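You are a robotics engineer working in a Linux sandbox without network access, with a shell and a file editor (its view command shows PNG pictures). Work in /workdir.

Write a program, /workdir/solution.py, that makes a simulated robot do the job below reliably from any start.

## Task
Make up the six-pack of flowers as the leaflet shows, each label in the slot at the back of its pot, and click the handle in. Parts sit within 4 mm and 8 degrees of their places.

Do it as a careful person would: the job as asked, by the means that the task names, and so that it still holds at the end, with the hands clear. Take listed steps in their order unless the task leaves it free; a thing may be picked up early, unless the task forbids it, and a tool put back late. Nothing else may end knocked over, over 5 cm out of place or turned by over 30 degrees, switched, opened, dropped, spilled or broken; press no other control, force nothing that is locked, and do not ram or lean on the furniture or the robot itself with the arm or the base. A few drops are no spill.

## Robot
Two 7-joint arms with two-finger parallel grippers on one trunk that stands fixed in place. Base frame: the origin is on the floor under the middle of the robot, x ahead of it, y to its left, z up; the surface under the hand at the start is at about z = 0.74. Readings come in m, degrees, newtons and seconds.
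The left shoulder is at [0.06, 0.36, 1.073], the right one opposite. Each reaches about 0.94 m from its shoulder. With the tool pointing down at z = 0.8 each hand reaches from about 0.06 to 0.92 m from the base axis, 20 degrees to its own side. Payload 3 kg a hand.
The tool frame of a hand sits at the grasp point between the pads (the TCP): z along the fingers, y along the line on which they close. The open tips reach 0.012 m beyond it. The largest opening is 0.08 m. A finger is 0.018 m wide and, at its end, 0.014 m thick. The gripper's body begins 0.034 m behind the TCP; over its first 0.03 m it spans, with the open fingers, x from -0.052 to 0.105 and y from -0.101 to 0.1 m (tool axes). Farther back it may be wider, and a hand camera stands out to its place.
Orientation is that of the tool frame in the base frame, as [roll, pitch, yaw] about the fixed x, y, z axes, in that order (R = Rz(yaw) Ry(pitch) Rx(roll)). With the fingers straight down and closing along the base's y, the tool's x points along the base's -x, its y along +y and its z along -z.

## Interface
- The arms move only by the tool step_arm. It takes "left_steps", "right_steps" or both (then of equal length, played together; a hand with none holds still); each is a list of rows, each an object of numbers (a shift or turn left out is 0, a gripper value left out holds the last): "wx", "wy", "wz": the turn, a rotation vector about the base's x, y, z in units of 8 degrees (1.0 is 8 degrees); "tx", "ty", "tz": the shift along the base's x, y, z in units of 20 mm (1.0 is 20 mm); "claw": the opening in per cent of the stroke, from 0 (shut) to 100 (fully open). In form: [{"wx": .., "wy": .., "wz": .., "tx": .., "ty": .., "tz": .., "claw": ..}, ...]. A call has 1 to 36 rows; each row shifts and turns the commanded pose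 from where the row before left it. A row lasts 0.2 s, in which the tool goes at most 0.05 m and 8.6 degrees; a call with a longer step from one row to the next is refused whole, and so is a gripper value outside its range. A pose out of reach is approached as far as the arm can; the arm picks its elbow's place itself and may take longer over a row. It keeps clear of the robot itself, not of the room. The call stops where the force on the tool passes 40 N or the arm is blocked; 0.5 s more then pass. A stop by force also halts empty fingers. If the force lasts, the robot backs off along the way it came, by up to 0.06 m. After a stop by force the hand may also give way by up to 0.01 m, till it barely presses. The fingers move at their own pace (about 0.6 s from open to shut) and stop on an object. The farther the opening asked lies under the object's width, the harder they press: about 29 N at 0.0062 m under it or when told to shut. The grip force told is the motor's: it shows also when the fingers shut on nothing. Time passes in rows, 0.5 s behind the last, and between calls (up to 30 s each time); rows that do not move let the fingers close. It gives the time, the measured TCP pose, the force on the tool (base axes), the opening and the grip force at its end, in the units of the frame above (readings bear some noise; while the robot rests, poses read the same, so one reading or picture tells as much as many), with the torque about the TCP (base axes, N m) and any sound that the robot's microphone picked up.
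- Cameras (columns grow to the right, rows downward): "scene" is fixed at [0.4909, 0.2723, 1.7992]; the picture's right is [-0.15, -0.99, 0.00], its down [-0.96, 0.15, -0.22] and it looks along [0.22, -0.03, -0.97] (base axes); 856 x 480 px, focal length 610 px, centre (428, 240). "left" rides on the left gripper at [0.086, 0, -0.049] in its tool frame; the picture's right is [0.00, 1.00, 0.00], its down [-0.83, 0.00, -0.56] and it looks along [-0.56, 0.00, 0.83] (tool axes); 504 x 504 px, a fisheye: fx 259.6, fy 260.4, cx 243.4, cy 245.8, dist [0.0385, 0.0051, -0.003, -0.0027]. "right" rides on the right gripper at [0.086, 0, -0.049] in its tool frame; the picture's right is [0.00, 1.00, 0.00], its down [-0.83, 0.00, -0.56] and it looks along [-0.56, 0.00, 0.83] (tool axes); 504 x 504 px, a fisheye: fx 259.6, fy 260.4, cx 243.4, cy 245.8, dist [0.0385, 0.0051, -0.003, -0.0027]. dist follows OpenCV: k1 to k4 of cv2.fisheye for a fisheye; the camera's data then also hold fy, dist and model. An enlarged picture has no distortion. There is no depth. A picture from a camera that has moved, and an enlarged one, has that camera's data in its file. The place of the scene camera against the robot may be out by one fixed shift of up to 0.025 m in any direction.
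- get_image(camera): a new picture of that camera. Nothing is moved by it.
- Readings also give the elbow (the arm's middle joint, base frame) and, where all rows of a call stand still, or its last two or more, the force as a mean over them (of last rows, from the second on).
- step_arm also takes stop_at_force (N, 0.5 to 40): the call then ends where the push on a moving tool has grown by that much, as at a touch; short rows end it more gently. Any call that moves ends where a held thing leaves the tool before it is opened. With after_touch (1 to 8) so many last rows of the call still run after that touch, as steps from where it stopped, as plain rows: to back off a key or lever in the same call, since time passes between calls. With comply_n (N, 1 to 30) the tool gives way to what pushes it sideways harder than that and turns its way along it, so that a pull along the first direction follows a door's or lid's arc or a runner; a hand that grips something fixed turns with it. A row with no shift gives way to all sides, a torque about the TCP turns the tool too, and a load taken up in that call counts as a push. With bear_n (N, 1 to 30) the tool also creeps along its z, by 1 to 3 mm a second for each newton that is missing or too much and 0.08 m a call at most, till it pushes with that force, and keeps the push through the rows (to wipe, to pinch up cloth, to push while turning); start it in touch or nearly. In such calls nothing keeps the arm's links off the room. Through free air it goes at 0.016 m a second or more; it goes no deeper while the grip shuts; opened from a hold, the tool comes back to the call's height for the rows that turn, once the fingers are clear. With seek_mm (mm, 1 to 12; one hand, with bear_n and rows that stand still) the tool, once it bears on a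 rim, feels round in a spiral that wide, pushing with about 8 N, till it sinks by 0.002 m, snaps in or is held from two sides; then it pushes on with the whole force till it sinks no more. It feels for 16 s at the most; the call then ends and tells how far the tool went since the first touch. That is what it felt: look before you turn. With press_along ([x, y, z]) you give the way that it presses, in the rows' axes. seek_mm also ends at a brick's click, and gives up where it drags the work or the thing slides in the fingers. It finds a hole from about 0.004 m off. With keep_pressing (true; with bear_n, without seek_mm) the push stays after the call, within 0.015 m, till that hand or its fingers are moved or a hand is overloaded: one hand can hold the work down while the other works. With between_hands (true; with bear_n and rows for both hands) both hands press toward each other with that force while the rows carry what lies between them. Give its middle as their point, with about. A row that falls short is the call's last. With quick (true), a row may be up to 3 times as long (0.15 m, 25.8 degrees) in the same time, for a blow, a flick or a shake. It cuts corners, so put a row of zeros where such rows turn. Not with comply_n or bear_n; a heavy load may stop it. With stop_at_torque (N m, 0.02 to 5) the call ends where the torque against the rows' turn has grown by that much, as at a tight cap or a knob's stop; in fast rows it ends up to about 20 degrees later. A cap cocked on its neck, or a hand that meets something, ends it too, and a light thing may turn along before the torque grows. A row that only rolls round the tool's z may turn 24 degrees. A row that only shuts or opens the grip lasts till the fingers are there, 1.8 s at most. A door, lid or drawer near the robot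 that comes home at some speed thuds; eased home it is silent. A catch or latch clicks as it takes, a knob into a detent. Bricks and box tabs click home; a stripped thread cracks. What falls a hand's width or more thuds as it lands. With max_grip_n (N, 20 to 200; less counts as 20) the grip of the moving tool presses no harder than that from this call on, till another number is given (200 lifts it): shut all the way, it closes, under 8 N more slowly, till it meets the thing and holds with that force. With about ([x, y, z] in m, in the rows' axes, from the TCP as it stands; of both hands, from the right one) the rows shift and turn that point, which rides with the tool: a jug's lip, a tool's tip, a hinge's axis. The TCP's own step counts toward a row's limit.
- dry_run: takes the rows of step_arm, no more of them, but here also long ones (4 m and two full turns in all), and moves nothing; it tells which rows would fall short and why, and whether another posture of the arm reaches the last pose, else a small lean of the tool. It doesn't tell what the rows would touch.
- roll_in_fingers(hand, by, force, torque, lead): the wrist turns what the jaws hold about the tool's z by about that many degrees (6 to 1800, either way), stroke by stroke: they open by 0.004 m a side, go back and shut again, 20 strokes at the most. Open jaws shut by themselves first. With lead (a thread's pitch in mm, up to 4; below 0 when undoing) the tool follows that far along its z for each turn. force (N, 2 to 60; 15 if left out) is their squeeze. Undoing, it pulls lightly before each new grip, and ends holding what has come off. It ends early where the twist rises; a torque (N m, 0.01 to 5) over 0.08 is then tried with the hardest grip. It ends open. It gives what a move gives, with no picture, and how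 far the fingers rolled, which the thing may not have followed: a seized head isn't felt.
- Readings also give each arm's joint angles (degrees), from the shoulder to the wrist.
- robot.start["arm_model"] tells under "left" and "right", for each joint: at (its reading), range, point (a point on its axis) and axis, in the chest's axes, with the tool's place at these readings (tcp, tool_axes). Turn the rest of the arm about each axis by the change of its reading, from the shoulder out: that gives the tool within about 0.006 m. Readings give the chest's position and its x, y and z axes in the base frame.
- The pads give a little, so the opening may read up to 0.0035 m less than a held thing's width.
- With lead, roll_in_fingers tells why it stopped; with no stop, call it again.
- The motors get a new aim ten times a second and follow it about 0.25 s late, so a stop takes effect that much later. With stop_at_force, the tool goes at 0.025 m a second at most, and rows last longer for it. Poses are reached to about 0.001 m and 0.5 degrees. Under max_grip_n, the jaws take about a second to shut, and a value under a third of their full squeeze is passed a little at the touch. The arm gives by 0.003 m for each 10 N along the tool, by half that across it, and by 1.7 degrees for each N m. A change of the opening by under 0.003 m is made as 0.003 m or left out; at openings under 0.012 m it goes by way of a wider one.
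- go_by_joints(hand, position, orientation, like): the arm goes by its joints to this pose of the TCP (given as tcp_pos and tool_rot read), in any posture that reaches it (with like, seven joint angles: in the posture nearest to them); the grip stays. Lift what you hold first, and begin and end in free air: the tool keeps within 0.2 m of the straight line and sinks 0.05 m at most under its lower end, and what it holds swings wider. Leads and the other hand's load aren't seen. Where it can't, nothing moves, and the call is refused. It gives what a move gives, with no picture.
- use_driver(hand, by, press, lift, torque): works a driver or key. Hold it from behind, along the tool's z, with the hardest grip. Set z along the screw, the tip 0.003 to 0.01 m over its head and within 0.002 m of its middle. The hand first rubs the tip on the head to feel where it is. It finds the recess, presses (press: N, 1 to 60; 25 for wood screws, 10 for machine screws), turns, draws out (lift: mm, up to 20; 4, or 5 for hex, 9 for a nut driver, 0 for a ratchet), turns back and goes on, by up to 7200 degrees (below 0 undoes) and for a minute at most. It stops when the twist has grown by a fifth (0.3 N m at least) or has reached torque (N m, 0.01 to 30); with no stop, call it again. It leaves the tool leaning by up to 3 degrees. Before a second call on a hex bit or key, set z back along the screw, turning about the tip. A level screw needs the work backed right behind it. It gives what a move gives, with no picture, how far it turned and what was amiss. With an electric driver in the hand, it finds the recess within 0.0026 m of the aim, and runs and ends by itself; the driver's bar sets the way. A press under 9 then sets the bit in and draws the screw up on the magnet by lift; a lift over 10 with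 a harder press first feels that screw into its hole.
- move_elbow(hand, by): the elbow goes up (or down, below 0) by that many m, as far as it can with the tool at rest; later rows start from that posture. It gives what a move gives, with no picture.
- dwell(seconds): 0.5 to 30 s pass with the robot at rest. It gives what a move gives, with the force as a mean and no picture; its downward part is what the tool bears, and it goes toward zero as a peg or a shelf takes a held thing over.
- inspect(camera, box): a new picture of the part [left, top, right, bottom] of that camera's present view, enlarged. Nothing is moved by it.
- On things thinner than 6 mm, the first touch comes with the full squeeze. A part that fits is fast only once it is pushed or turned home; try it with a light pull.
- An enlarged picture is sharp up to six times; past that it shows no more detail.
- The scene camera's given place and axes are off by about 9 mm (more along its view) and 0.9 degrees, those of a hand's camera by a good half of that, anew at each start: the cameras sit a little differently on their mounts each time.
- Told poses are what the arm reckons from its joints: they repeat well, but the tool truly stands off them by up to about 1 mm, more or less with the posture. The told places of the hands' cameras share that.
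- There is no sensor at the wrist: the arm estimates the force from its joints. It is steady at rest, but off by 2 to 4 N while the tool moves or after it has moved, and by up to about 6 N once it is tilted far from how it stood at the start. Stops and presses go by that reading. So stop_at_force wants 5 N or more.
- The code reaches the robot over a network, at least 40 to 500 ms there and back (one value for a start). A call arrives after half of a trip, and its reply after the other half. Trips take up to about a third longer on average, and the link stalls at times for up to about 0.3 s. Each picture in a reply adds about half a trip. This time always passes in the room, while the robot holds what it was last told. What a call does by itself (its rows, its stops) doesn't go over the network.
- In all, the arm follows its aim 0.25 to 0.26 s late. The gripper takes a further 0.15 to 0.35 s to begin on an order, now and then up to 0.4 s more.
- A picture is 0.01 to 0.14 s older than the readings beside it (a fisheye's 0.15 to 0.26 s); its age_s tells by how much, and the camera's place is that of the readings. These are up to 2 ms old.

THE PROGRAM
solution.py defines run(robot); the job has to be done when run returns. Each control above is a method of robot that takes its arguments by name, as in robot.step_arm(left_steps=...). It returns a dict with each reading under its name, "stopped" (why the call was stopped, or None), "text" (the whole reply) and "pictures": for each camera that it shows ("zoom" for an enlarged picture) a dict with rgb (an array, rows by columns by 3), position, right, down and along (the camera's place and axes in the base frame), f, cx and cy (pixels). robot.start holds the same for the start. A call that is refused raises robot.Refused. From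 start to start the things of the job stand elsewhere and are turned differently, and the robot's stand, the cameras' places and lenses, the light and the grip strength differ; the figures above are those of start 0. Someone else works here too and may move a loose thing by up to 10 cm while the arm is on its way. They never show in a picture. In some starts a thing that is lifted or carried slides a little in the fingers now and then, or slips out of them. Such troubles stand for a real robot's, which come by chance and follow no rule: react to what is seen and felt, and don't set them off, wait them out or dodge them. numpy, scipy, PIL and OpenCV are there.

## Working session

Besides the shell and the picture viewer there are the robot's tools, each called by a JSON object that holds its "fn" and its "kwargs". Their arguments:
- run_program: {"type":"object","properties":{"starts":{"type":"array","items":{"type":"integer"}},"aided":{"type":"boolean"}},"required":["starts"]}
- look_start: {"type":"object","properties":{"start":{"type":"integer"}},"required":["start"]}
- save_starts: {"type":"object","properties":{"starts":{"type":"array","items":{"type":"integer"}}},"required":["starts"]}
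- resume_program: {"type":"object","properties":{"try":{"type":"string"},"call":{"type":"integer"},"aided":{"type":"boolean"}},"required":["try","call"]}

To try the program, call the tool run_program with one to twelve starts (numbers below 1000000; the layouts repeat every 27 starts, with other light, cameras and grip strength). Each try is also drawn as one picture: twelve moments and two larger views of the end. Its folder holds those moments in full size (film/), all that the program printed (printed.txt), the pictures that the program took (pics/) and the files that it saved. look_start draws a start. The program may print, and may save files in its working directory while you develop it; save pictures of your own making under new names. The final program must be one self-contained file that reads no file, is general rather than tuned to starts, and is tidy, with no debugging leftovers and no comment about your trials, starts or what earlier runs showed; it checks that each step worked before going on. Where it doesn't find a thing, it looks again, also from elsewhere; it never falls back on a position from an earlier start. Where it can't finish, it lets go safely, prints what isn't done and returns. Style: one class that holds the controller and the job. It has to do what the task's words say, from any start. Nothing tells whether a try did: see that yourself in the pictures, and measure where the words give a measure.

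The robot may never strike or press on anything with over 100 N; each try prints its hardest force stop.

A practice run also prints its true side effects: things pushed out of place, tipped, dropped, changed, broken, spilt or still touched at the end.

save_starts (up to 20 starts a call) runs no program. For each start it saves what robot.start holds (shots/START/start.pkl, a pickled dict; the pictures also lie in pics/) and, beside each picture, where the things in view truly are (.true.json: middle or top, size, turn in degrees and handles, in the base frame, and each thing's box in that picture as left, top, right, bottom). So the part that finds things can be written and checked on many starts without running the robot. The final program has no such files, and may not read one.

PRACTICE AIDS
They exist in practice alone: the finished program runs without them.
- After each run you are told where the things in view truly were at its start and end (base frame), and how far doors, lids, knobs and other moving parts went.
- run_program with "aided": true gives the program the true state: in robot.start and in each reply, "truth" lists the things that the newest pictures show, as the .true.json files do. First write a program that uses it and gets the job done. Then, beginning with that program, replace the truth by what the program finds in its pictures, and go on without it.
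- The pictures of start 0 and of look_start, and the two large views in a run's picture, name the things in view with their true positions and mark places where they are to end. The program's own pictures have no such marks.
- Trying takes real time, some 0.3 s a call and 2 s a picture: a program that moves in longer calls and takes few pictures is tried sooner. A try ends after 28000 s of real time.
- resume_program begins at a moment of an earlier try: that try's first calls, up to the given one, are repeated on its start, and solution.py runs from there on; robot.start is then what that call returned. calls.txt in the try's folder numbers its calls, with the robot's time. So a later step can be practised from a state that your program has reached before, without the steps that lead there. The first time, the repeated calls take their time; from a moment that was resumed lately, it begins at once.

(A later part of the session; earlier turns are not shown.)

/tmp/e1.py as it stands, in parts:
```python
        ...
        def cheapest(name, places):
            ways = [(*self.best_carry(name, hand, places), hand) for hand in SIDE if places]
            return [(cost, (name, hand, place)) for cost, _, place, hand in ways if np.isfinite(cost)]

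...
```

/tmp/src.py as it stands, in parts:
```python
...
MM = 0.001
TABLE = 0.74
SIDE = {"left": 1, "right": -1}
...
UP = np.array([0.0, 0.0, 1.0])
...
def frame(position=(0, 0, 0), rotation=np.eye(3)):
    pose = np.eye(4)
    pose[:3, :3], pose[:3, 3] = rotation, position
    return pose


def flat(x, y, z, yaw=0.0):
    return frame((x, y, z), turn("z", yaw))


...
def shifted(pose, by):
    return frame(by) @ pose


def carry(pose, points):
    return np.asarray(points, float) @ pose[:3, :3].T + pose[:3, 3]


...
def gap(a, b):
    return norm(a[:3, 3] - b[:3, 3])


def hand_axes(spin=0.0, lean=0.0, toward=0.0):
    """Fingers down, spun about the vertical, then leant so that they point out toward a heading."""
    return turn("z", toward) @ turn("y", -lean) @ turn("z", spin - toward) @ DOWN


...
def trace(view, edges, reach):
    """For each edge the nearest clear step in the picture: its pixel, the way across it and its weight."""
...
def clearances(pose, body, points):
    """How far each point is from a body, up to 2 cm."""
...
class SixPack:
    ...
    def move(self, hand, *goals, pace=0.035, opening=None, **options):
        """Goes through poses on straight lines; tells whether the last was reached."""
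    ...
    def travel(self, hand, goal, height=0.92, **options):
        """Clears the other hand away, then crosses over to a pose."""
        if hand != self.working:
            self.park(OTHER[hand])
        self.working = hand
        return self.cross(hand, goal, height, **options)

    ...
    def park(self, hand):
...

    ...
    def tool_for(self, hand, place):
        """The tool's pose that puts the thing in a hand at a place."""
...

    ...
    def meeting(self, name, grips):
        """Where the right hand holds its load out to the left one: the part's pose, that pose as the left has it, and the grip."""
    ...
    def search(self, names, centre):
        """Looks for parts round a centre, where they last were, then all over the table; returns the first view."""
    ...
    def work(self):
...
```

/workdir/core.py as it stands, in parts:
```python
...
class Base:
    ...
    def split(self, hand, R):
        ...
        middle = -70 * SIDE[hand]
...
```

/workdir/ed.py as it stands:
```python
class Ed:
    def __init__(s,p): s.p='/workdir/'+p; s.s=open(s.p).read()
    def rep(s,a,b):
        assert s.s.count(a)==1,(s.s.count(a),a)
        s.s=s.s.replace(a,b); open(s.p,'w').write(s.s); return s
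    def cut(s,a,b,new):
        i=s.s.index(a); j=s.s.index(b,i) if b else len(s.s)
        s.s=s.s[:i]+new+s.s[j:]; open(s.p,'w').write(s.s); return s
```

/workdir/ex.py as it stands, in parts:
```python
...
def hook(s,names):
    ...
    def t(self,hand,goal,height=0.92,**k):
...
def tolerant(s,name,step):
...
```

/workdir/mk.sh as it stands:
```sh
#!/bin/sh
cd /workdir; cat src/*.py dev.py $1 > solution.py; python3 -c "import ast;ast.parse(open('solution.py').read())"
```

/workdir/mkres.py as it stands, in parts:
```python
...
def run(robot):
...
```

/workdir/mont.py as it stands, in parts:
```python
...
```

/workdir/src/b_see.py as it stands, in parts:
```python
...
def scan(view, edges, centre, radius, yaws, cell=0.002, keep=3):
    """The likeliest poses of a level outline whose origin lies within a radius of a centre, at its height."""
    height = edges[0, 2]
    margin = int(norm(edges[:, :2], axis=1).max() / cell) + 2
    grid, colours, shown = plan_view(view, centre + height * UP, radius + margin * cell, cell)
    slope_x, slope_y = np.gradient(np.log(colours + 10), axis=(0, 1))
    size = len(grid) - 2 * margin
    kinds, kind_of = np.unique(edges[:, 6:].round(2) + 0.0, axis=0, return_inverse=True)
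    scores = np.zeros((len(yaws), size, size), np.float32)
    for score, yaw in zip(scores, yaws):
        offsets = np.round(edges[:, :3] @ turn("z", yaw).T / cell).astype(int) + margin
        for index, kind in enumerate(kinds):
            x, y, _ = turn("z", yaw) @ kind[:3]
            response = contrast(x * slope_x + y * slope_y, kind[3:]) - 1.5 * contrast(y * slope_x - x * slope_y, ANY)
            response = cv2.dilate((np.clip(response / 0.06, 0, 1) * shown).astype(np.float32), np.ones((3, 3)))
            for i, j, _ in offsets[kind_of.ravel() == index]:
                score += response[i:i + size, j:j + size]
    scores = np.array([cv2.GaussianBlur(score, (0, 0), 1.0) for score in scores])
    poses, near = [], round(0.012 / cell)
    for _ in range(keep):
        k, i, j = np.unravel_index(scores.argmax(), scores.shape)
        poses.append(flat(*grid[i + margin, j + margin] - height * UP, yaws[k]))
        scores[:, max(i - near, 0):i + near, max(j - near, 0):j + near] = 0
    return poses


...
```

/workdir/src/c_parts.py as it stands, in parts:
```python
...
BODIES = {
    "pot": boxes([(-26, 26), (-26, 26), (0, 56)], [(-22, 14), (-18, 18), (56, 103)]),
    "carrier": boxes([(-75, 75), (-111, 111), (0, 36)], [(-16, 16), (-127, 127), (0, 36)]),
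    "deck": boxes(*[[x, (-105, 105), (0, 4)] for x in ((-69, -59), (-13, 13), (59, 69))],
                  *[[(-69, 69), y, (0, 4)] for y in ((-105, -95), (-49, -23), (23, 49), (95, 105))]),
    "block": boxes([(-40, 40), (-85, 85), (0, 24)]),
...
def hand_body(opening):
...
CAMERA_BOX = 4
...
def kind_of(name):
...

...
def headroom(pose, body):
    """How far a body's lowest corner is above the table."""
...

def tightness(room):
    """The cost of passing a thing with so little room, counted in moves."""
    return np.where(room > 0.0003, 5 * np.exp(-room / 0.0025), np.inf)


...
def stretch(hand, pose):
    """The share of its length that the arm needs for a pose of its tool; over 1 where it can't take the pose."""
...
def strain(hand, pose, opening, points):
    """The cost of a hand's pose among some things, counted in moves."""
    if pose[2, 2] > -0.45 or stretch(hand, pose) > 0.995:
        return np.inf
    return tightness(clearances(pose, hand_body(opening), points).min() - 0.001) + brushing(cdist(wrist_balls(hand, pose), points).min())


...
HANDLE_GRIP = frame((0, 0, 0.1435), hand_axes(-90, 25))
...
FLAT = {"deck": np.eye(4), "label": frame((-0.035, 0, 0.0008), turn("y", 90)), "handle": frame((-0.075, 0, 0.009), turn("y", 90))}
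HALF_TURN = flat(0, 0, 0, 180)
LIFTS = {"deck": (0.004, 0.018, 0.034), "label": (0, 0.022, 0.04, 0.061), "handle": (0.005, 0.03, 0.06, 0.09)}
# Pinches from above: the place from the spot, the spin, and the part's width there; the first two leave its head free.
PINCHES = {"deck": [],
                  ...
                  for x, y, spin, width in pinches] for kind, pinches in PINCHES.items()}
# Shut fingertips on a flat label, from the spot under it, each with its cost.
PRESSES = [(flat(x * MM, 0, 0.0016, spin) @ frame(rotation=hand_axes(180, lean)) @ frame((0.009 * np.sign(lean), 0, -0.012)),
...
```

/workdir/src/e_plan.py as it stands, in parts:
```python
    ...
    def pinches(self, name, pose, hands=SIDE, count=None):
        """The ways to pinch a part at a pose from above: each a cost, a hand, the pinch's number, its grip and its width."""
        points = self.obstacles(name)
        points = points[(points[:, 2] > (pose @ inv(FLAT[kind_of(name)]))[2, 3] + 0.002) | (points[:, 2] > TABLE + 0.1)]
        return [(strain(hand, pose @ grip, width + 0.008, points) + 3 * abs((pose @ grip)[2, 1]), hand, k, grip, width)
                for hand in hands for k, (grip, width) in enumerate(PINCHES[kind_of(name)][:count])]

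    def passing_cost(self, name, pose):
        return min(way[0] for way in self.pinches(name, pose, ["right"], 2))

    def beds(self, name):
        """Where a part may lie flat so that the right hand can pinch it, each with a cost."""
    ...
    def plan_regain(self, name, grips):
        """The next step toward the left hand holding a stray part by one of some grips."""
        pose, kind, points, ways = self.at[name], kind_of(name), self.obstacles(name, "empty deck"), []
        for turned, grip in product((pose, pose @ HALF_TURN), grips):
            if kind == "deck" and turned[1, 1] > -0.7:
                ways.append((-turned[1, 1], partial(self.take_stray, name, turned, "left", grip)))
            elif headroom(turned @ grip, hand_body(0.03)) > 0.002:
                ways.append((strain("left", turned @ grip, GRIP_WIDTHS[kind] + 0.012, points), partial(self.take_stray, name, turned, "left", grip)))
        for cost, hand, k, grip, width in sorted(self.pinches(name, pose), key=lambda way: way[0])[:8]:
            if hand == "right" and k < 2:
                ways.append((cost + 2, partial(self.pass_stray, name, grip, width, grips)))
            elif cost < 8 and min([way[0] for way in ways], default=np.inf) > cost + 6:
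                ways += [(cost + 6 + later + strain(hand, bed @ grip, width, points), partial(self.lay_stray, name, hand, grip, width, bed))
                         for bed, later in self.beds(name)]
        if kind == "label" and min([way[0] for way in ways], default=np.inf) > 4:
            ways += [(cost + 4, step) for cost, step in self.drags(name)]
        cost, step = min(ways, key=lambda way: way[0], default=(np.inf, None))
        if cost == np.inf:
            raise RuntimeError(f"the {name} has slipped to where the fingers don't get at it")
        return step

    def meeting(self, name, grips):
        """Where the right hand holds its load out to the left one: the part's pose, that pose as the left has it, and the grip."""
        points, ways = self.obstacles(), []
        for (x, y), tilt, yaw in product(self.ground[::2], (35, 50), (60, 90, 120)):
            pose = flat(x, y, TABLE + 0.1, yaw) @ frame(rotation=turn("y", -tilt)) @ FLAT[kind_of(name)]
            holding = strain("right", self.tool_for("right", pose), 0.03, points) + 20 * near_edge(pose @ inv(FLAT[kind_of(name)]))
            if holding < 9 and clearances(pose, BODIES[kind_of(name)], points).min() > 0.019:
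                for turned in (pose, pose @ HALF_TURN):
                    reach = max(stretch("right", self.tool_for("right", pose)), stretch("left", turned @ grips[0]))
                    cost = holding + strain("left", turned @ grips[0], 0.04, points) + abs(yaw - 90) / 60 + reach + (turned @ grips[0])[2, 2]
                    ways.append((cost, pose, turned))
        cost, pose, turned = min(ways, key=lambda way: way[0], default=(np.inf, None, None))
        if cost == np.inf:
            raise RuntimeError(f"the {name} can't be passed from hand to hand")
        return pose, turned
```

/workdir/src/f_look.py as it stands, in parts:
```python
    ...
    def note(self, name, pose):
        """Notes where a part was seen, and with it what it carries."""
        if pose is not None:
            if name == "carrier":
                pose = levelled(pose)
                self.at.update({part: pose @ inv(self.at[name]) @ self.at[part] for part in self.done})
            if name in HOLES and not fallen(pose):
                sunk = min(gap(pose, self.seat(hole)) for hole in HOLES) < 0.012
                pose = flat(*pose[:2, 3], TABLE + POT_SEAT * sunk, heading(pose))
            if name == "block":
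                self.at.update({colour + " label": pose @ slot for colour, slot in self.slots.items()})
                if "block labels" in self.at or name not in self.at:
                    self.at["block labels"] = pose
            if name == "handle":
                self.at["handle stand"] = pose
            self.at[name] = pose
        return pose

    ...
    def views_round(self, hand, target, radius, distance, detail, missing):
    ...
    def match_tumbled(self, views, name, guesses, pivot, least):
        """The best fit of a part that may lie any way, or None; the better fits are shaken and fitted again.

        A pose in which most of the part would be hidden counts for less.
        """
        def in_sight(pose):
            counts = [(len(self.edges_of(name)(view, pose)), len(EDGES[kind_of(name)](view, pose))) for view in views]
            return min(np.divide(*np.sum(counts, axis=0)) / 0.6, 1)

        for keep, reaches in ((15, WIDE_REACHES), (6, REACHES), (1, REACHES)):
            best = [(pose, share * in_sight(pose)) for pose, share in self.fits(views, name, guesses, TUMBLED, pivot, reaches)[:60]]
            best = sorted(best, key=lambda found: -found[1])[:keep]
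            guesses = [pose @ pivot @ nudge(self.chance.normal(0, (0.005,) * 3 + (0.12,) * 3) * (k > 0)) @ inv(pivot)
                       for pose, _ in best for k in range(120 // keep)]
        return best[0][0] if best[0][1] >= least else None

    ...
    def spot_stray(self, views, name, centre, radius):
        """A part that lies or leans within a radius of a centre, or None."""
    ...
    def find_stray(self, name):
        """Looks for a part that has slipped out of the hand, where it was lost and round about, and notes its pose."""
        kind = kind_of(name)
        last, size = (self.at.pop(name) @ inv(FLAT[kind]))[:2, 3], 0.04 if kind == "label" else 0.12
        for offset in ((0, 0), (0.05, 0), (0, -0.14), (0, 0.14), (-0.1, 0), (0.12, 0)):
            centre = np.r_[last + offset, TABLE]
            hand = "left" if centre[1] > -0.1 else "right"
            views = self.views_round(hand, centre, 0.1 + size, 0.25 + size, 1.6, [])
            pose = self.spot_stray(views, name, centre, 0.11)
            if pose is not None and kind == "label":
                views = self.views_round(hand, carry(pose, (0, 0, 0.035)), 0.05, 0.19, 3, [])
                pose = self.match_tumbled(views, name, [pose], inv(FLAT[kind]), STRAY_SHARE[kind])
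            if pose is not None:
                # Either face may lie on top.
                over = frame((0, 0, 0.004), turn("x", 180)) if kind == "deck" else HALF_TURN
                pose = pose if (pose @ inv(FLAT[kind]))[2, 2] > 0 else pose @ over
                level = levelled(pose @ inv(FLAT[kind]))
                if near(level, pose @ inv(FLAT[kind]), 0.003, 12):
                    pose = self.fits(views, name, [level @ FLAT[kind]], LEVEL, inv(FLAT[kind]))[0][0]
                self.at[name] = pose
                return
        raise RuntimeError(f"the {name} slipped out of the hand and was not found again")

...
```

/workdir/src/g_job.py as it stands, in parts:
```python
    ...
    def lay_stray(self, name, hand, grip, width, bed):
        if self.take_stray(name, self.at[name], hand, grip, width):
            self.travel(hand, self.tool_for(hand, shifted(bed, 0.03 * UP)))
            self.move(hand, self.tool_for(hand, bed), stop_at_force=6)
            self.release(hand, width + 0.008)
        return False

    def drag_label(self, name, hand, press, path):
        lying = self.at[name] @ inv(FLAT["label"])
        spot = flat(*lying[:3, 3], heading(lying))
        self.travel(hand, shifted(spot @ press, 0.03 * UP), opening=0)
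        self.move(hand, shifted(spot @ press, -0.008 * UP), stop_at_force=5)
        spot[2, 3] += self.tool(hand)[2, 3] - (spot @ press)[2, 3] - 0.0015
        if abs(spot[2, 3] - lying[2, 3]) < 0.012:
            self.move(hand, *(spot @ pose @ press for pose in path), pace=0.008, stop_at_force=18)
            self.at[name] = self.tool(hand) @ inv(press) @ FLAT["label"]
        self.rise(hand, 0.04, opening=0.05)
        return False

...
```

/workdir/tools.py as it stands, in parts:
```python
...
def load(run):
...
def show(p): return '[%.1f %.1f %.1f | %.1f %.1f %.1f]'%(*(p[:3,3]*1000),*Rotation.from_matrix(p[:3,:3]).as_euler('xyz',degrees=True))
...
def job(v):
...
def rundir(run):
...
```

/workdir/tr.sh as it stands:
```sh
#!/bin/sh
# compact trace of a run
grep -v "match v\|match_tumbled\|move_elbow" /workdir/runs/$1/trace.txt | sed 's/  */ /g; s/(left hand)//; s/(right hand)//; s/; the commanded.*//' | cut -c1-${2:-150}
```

```bash
cd /workdir && python3 - <<'E'
from ed import Ed
Ed('src/c_parts.py').cut('# Pinches from above','# Shut fingertips on a flat','''# Pinches from above: the place from the spot, the spin, the lean and the part's width there.
# The first two leave room for the other hand at the part's head.
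PINCHES = {"deck": [],
           "label": [(x, 0, spin, 0, 24 if x > 9 else 11) for spin in (0, 180) for x in (-15, -4, 22)],
           "handle": [(x, y, spin, lean, 8) for lean in (0, 20, 40, 55) for spin in (0, 180) for x in (-10, 45, -55) for y in (117, -117)]
           + [(68.5, y, spin, lean, 11) for lean in (0, 20, 40, 55) for spin in (90, -90) for y in (0, 80, -80)]}
PINCHES = {kind: [(inv(FLAT[kind]) @ flat(x * MM, y * MM, 0.009 if kind == "label" else 0.017, spin) @ frame(rotation=hand_axes(0, -lean)),
                   width * MM) for x, y, spin, lean, width in pinches] for kind, pinches in PINCHES.items()}
''')
Ed('src/f_look.py').rep('''        A pose in which most of the part would be hidden counts for less.
        """
        def in_sight(pose):
''','''        A pose in which most of the part would be hidden counts for less, and one under the table for nothing.
        """
        def in_sight(pose):
            if headroom(pose, BODIES[kind_of(name)]) < -0.012:
                return 0.0
''').cut('''        last, size = (self.at.pop(name)''','''            if pose is not None and kind == "label":''','''        last, radius = (self.at.pop(name) @ inv(FLAT[kind]))[:2, 3], 0.11 if kind == "label" else 0.19
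        for offset in ((0, 0), (0.6, 0), (-0.5, -1.2), (-0.5, 1.2), (0.8, -1.2), (0.8, 1.2), (-1, 0), (1.4, 0)):
            centre = np.r_[last + radius * np.array(offset), TABLE]
            hand = "left" if centre[1] > -0.1 else "right"
            views = self.views_round(hand, centre, 1.4 * radius, 0.1 + 1.7 * radius, 0.18 / radius, [])
            pose = self.spot_stray(views, name, centre, radius)
''').rep('''            if pose is not None and kind == "label":
                views = self.views_round(hand, carry(pose, (0, 0, 0.035)), 0.05, 0.19, 3, [])
''','''            if pose is not None:
                size = 0.05 if kind == "label" else 0.16
                views = self.views_round(hand, (pose @ inv(FLAT[kind]))[:3, 3], size, 0.14 + size, 0.15 / size, [])
''')
Ed('src/g_job.py').rep('''        self.travel(hand, shifted(spot @ press, 0.03 * UP), opening=0)
        self.move(hand, shifted(spot @ press, -0.008 * UP), stop_at_force=5)
''','''        self.travel(hand, shifted(spot @ press, 0.02 * UP), opening=0)
        self.move(hand, shifted(spot @ press, -0.008 * UP), pace=0.002, stop_at_force=7)
''')
Ed('src/e_plan.py').rep('''        return [(strain(hand, pose @ grip, width + 0.008, points) + 3 * abs((pose @ grip)[2, 1]), hand, k, grip, width)
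                for hand in hands for k, (grip, width) in enumerate(PINCHES[kind_of(name)][:count])]
''','''        return [(strain(hand, pose @ grip, width + 0.008, points) + 3 * abs((pose @ grip)[2, 1]), hand, k, grip, width)
                for hand in hands for k, (grip, width) in enumerate(PINCHES[kind_of(name)][:count])]
''')
Ed('src/c_parts.py').rep('''    if pose[2, 2] > -0.45 or stretch(hand, pose) > 0.995:
        return np.inf
''','''    if pose[2, 2] > -0.4 or stretch(hand, pose) > 0.995 or headroom(pose, hand_body(opening)[:CAMERA_BOX + 2]) < 0.003:
        return np.inf
''')
E
cat > t41.py <<'E'
from tools import *
for st in (81,82,84,87):
    V=views(f'043:{st}'); S=pickle.load(open(rundir(f'043:{st}')+'/dev.pkl','rb'))['state']
    tr=open(rundir(f'043:{st}')+'/trace.txt').read(); c=int([l for l in tr.split('\n') if 'DROP handle' in l][0].split()[0])
    W=[v for v in V if v['call']>c]; T=[t for v in W for t in v['truth'] or [] if t['name']=='carrier handle'][0]
    s=job(W[0]); s.ground=S['ground']; s.slots={}
    for k in range(0,min(len(W),6),3):
        vs=W[k:k+3]; t=time.time(); ctr=np.r_[np.array(T['centre'][:2])-(0.15,0),TABLE]
        p=s.spot_stray(vs,'handle',ctr,0.19); print(st,k,T['centre'],T['tilt'],None if p is None else show(p@inv(FLAT['handle'])),'%.1fs'%(time.time()-t))
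        if p is not None:
            if (p@inv(FLAT['handle']))[2,2]<0: p=p@HALF_TURN
            s.at['handle']=p; t=time.time()
            print([(round(w[0],1),w[1],w[2]) for w in sorted(s.pinches('handle',p),key=lambda w:w[0])[:5]])
            try: r=s.plan_regain('handle',[HANDLE_GRIP]); print(r.func.__name__,[show(a) if isinstance(a,np.ndarray) else a for a in r.args],'%.1fs'%(time.time()-t))
            except RuntimeError as e: print(e)
            break
E
python3 t41.py 2>&1 | grep -v Warn
```

```text
81 0 [0.883, 0.475, 0.766] 104 [880.3 475.9 756.4 | -0.2 14.5 6.3] 68.6s
[(np.float64(0.0), 'left', 30), (np.float64(0.0), 'left', 42), (np.float64(0.1), 'left', 22), (np.float64(0.2), 'left', 46), (np.float64(0.3), 'left', 34)]
lay_stray ['handle', 'left', '[-8.0 117.0 65.0 | -0.0 -50.0 180.0]', 0.008, '[641.5 -157.4 749.0 | 45.0 90.0 0.0]'] 0.3s
82 0 [0.914, 0.227, 0.749] 90 [913.9 229.2 739.1 | 0.0 0.0 173.5] 69.0s
[(np.float64(1.4), 'left', 14), (np.float64(inf), 'left', 0), (np.float64(inf), 'left', 1), (np.float64(inf), 'left', 2), (np.float64(inf), 'left', 3)]
lay_stray ['handle', 'left', '[-8.0 117.0 120.0 | 180.0 70.0 180.0]', 0.008, '[748.6 -315.0 749.0 | -135.0 90.0 0.0]'] 0.2s
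84 0 [1.055, 0.493, 0.749] 90 [1055.6 494.2 741.0 | -0.1 1.7 -160.8] 60.2s
[(np.float64(inf), 'left', 0), (np.float64(inf), 'left', 1), (np.float64(inf), 'left', 2), (np.float64(inf), 'left', 3), (np.float64(inf), 'left', 4)]
the handle has slipped to where the fingers don't get at it
87 0 [0.877, 0.473, 0.763] 101 [875.3 474.7 754.2 | -0.0 11.5 -8.5] 54.9s
[(np.float64(0.0), 'left', 30), (np.float64(0.2), 'left', 42), (np.float64(0.8), 'left', 22), (np.float64(1.4), 'left', 46), (np.float64(1.5), 'left', 34)]
lay_stray ['handle', 'left', '[-8.0 117.0 65.0 | -0.0 -50.0 180.0]', 0.008, '[687.7 -162.1 749.0 | -0.0 90.0 0.0]'] 0.1s
```

```bash
cd /workdir && python3 - <<'E'
from ed import Ed
Ed('src/e_plan.py').rep("ways += [(cost + 6 + later + strain(hand, bed @ grip, width, points), partial(self.lay_stray, name, hand, grip, width, bed))\n                         for bed, later in self.beds(name)]",
"ways += [(cost + 6 + later + gap(bed, pose) + strain(hand, bed @ grip, width, points),\n                          partial(self.lay_stray, name, hand, grip, width, bed)) for bed, later in self.beds(name)]")
E
cat > hres.sh <<'E'
#!/bin/sh
# hres.sh RUN : resume build from just after the handle's deliberate drop
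cd /workdir
python3 - $1 <<'P'
import pickle,sys,re,subprocess
r=sys.argv[1]; L=open(f'runs/{r}/trace.txt').read().split('\n'); l=[l for l in L if 'DROP handle' in l][0]; c=int(l.split()[0]); x,y=map(float,re.search(r'\[(\S+) (\S+)',l).groups())
V=pickle.load(open(f'runs/{r}/dev.pkl','rb'))['views']; i=[v['n'] for v in V if v['call']>c][0]
open('ex.py','w').write(open('ex3.py').read()+f'''
def experiment(s):
    s.at['handle']=flat({x/1000},{y/1000},TABLE,0); s.stray.add('handle')
    tolerant(s,'handle',s.fit_handle)
    for hand in SIDE: s.park(hand)
''')
subprocess.run(['python3','mkres.py',r,'ex.py',str(i)]); print('call',c+2)
P
E
chmod +x hres.sh; ./hres.sh 043_start81
```

```text
call 437
```

{"fn": "resume_program", "kwargs": {"try": "043_start81", "call": 437, "aided": true}}

```text
start 81: the program ran to its end; ended at 2289 s after 186 calls; force stops 1, the hardest at 40 N; side effects: none; picture: runs/044_start81/film.png
truly, at the start (base frame, m): plant carrier middle [0.752, 0.229, 0.758], turned -102.0 degrees; pot deck middle [0.644, 0.507, 0.758], turned -98.0 degrees; red flower middle [0.888, -0.053, 0.768], turned -82.0 degrees; red label middle [0.623, -0.035, 0.78], turned -89.0 degrees; yellow flower middle [0.748, -0.205, 0.768], turned -131.0 degrees; yellow label middle [0.674, -0.089, 0.78], turned -89.0 degrees; purple flower middle [0.734, 0.041, 0.768], turned -96.0 degrees; purple label middle [0.672, 0.021, 0.78], turned -89.0 degrees; white flower middle [0.811, -0.073, 0.768], turned -88.0 degrees; white label middle [0.626, -0.09, 0.78], turned -89.0 degrees; orange flower middle [0.738, -0.099, 0.768], turned -90.0 degrees; orange label middle [0.624, 0.02, 0.78], turned -89.0 degrees; pink flower middle [0.837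, 0.029, 0.768], turned -100.0 degrees; pink label middle [0.673, -0.034, 0.78], turned -89.0 degrees; carrier handle middle [0.825, 0.535, 0.819], turned -78.0 degrees; orange flower leaves middle [0.734, -0.1, 0.821], turned to -0.0 degrees (shut 0.0, open 75.0)
truly, at the end (base frame, m): plant carrier middle [0.752, 0.229, 0.758], turned -102.0 degrees; pot deck middle [0.752, 0.229, 0.771], turned -102.0 degrees; red flower middle [0.801, 0.291, 0.773], turned -102.0 degrees; red label middle [0.817, 0.288, 0.809], turned -102.0 degrees; yellow flower middle [0.787, 0.221, 0.773], turned -102.0 degrees; yellow label middle [0.767, 0.188, 0.774], turned -103.0 degrees; purple flower middle [0.773, 0.15, 0.773], turned -102.0 degrees; purple label middle [0.788, 0.148, 0.809], turned -102.0 degrees; white flower middle [0.732, 0.307, 0.773], turned -102.0 degrees; white label middle [0.748, 0.304, 0.809], turned -101.0 degrees; orange flower middle [0.717, 0.236, 0.773], turned -102.0 degrees; orange label middle [0.734, 0.23, 0.809], turned -102.0 degrees; pink flower middle [0.701, 0.166, 0.773], turned -102.0 degrees; pink label middle [0.718, 0.163, 0.809], turned -104.0 degrees; carrier handle middle [0.725, -0.131, 0.749], turned -135.0 degrees; deck rest middle [0.644, 0.507, 0.748], turned -98.0 degrees
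truly, parts that move: orange flower leaves turns from 0 (shut) to 75 (open) degrees: -0 at the start, -0 to -0 on the way, -0 at the end; purple flower leaves turns from 0 (shut) to 75 (open) degrees: -0 at the start, -0 to -0 on the way, -0 at the end; white flower leaves turns from 0 (shut) to 75 (open) degrees: -0 at the start, -0 to -0 on the way, -0 at the end; yellow flower leaves turns from 0 (shut) to 75 (open) degrees: 0 at the start, 0 to 0 on the way, 0 at the end; pink flower leaves turns from 0 (shut) to 75 (open) degrees: -0 at the start, -0.1 to 5.3 on the way, -0 at the end; red flower leaves turns from 0 (shut) to 75 (open) degrees: 0 at the start, 0 to 0 on the way, 0 at the end
```

```bash
cd /workdir; ./tr.sh 044_start81 | head -70
```

```text
 0 > fit_handle
 0 > find_stray handle
 6 spot_stray handle 0.19 -> [810.2 467.5 784.6|-179.7 75.4 -173.3]
 13 plan_regain handle -> (handle left [-8.0 117.0 65.0|-0.0 -50.0 180.0] 0.008 [671.5 -77.4 749.0|45.0 90.0 0.0])
 13 > lay_stray handle left [-8.0 117.0 65.0|-0.0 -50.0 180.0]
 13 > take_stray handle [810.5 467.5 783.9|-179.0 75.8 -172.7] left
 16 claw left 0 -> 0.0073
 17 < take_stray True
 20 claw left 0.016 -> 0.0162
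 20 < lay_stray False
 20 < fit_handle False
 20 > fit_handle
 20 > find_stray handle
 23 TRUE carrier handle [0.724, -0.131, 0.749] -45 tilt 90 was [0.883, 0.475, 0.766]
 27 spot_stray handle 0.19 -> [670.3 -77.0 748.7|53.8 89.7 8.7]
 34 plan_regain handle -> (handle right [-8.0 -80.0 143.5|-90.0 0.0 -90.0] 0.011 [671.5 -77.4 749.0|45.0 90.0 0.0])
 34 > lay_stray handle right [-8.0 -80.0 143.5|-90.0 0.0 -90.0]
 34 > take_stray handle [670.8 -77.4 749.0|72.7 90.0 27.6] right
 37 claw right 0 -> 0.0109
 38 < take_stray True
 41 claw right 0.019 -> 0.0191
 41 < lay_stray False
 41 < fit_handle False
 41 > fit_handle
 41 > find_stray handle
 47 spot_stray handle 0.19 -> [670.7 -77.6 748.1|31.4 89.5 -13.6]
 54 plan_regain handle -> (handle right [-8.0 -80.0 143.5|-90.0 0.0 -90.0] 0.011 [671.5 -77.4 749.0|45.0 90.0 0.0])
 54 > lay_stray handle right [-8.0 -80.0 143.5|-90.0 0.0 -90.0]
 54 > take_stray handle [670.9 -77.8 749.0|67.0 90.0 22.1] right
 57 claw right 0 -> 0.0109
 58 < take_stray True
 61 claw right 0.019 -> 0.0191
 61 < lay_stray False
 61 < fit_handle False
 61 > fit_handle
 61 > find_stray handle
 67 spot_stray handle 0.19 -> [670.1 -77.3 748.4|40.5 89.6 -4.2]
 74 plan_regain handle -> (handle right [-8.0 -80.0 143.5|-90.0 0.0 -90.0] 0.011 [671.5 -77.4 749.0|45.0 90.0 0.0])
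 74 > lay_stray handle right [-8.0 -80.0 143.5|-90.0 0.0 -90.0]
 74 > take_stray handle [670.4 -77.2 749.0|79.5 90.0 34.8] right
 77 claw right 0 -> 0.0109
 78 < take_stray True
 81 claw right 0.019 -> 0.0191
 81 < lay_stray False
 81 < fit_handle False
 81 > fit_handle
 81 > find_stray handle
 87 spot_stray handle 0.19 -> [670.1 -77.7 748.4|34.4 89.5 -10.3]
 94 plan_regain handle -> (handle right [-8.0 -80.0 143.5|-90.0 0.0 -90.0] 0.011 [671.5 -77.4 749.0|45.0 90.0 0.0])
 94 > lay_stray handle right [-8.0 -80.0 143.5|-90.0 0.0 -90.0]
 94 > take_stray handle [670.3 -77.9 749.0|92.2 90.0 47.5] right
 97 claw right 0 -> 0.0109
 98 < take_stray True
101 claw right 0.019 -> 0.0191
101 < lay_stray False
101 < fit_handle False
101 > fit_handle
101 > find_stray handle
107 spot_stray handle 0.19 -> [670.7 -76.7 748.4|32.3 89.4 -12.6]
114 plan_regain handle -> (handle right [-8.0 -80.0 143.5|-90.0 0.0 -90.0] 0.011 [671.5 -77.4 749.0|45.0 90.0 0.0])
114 > lay_stray handle right [-8.0 -80.0 143.5|-90.0 0.0 -90.0]
114 > take_stray handle [671.3 -76.8 749.0|67.4 90.0 22.6] right
117 claw right 0 -> 0.0109
118 < take_stray True
121 claw right 0.019 -> 0.0191
121 < lay_stray False
121 < fit_handle False
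121 > fit_handle
121 > find_stray handle
127 spot_stray handle 0.19 -> [671.0 -77.3 748.1|31.6 89.2 -13.5]
```

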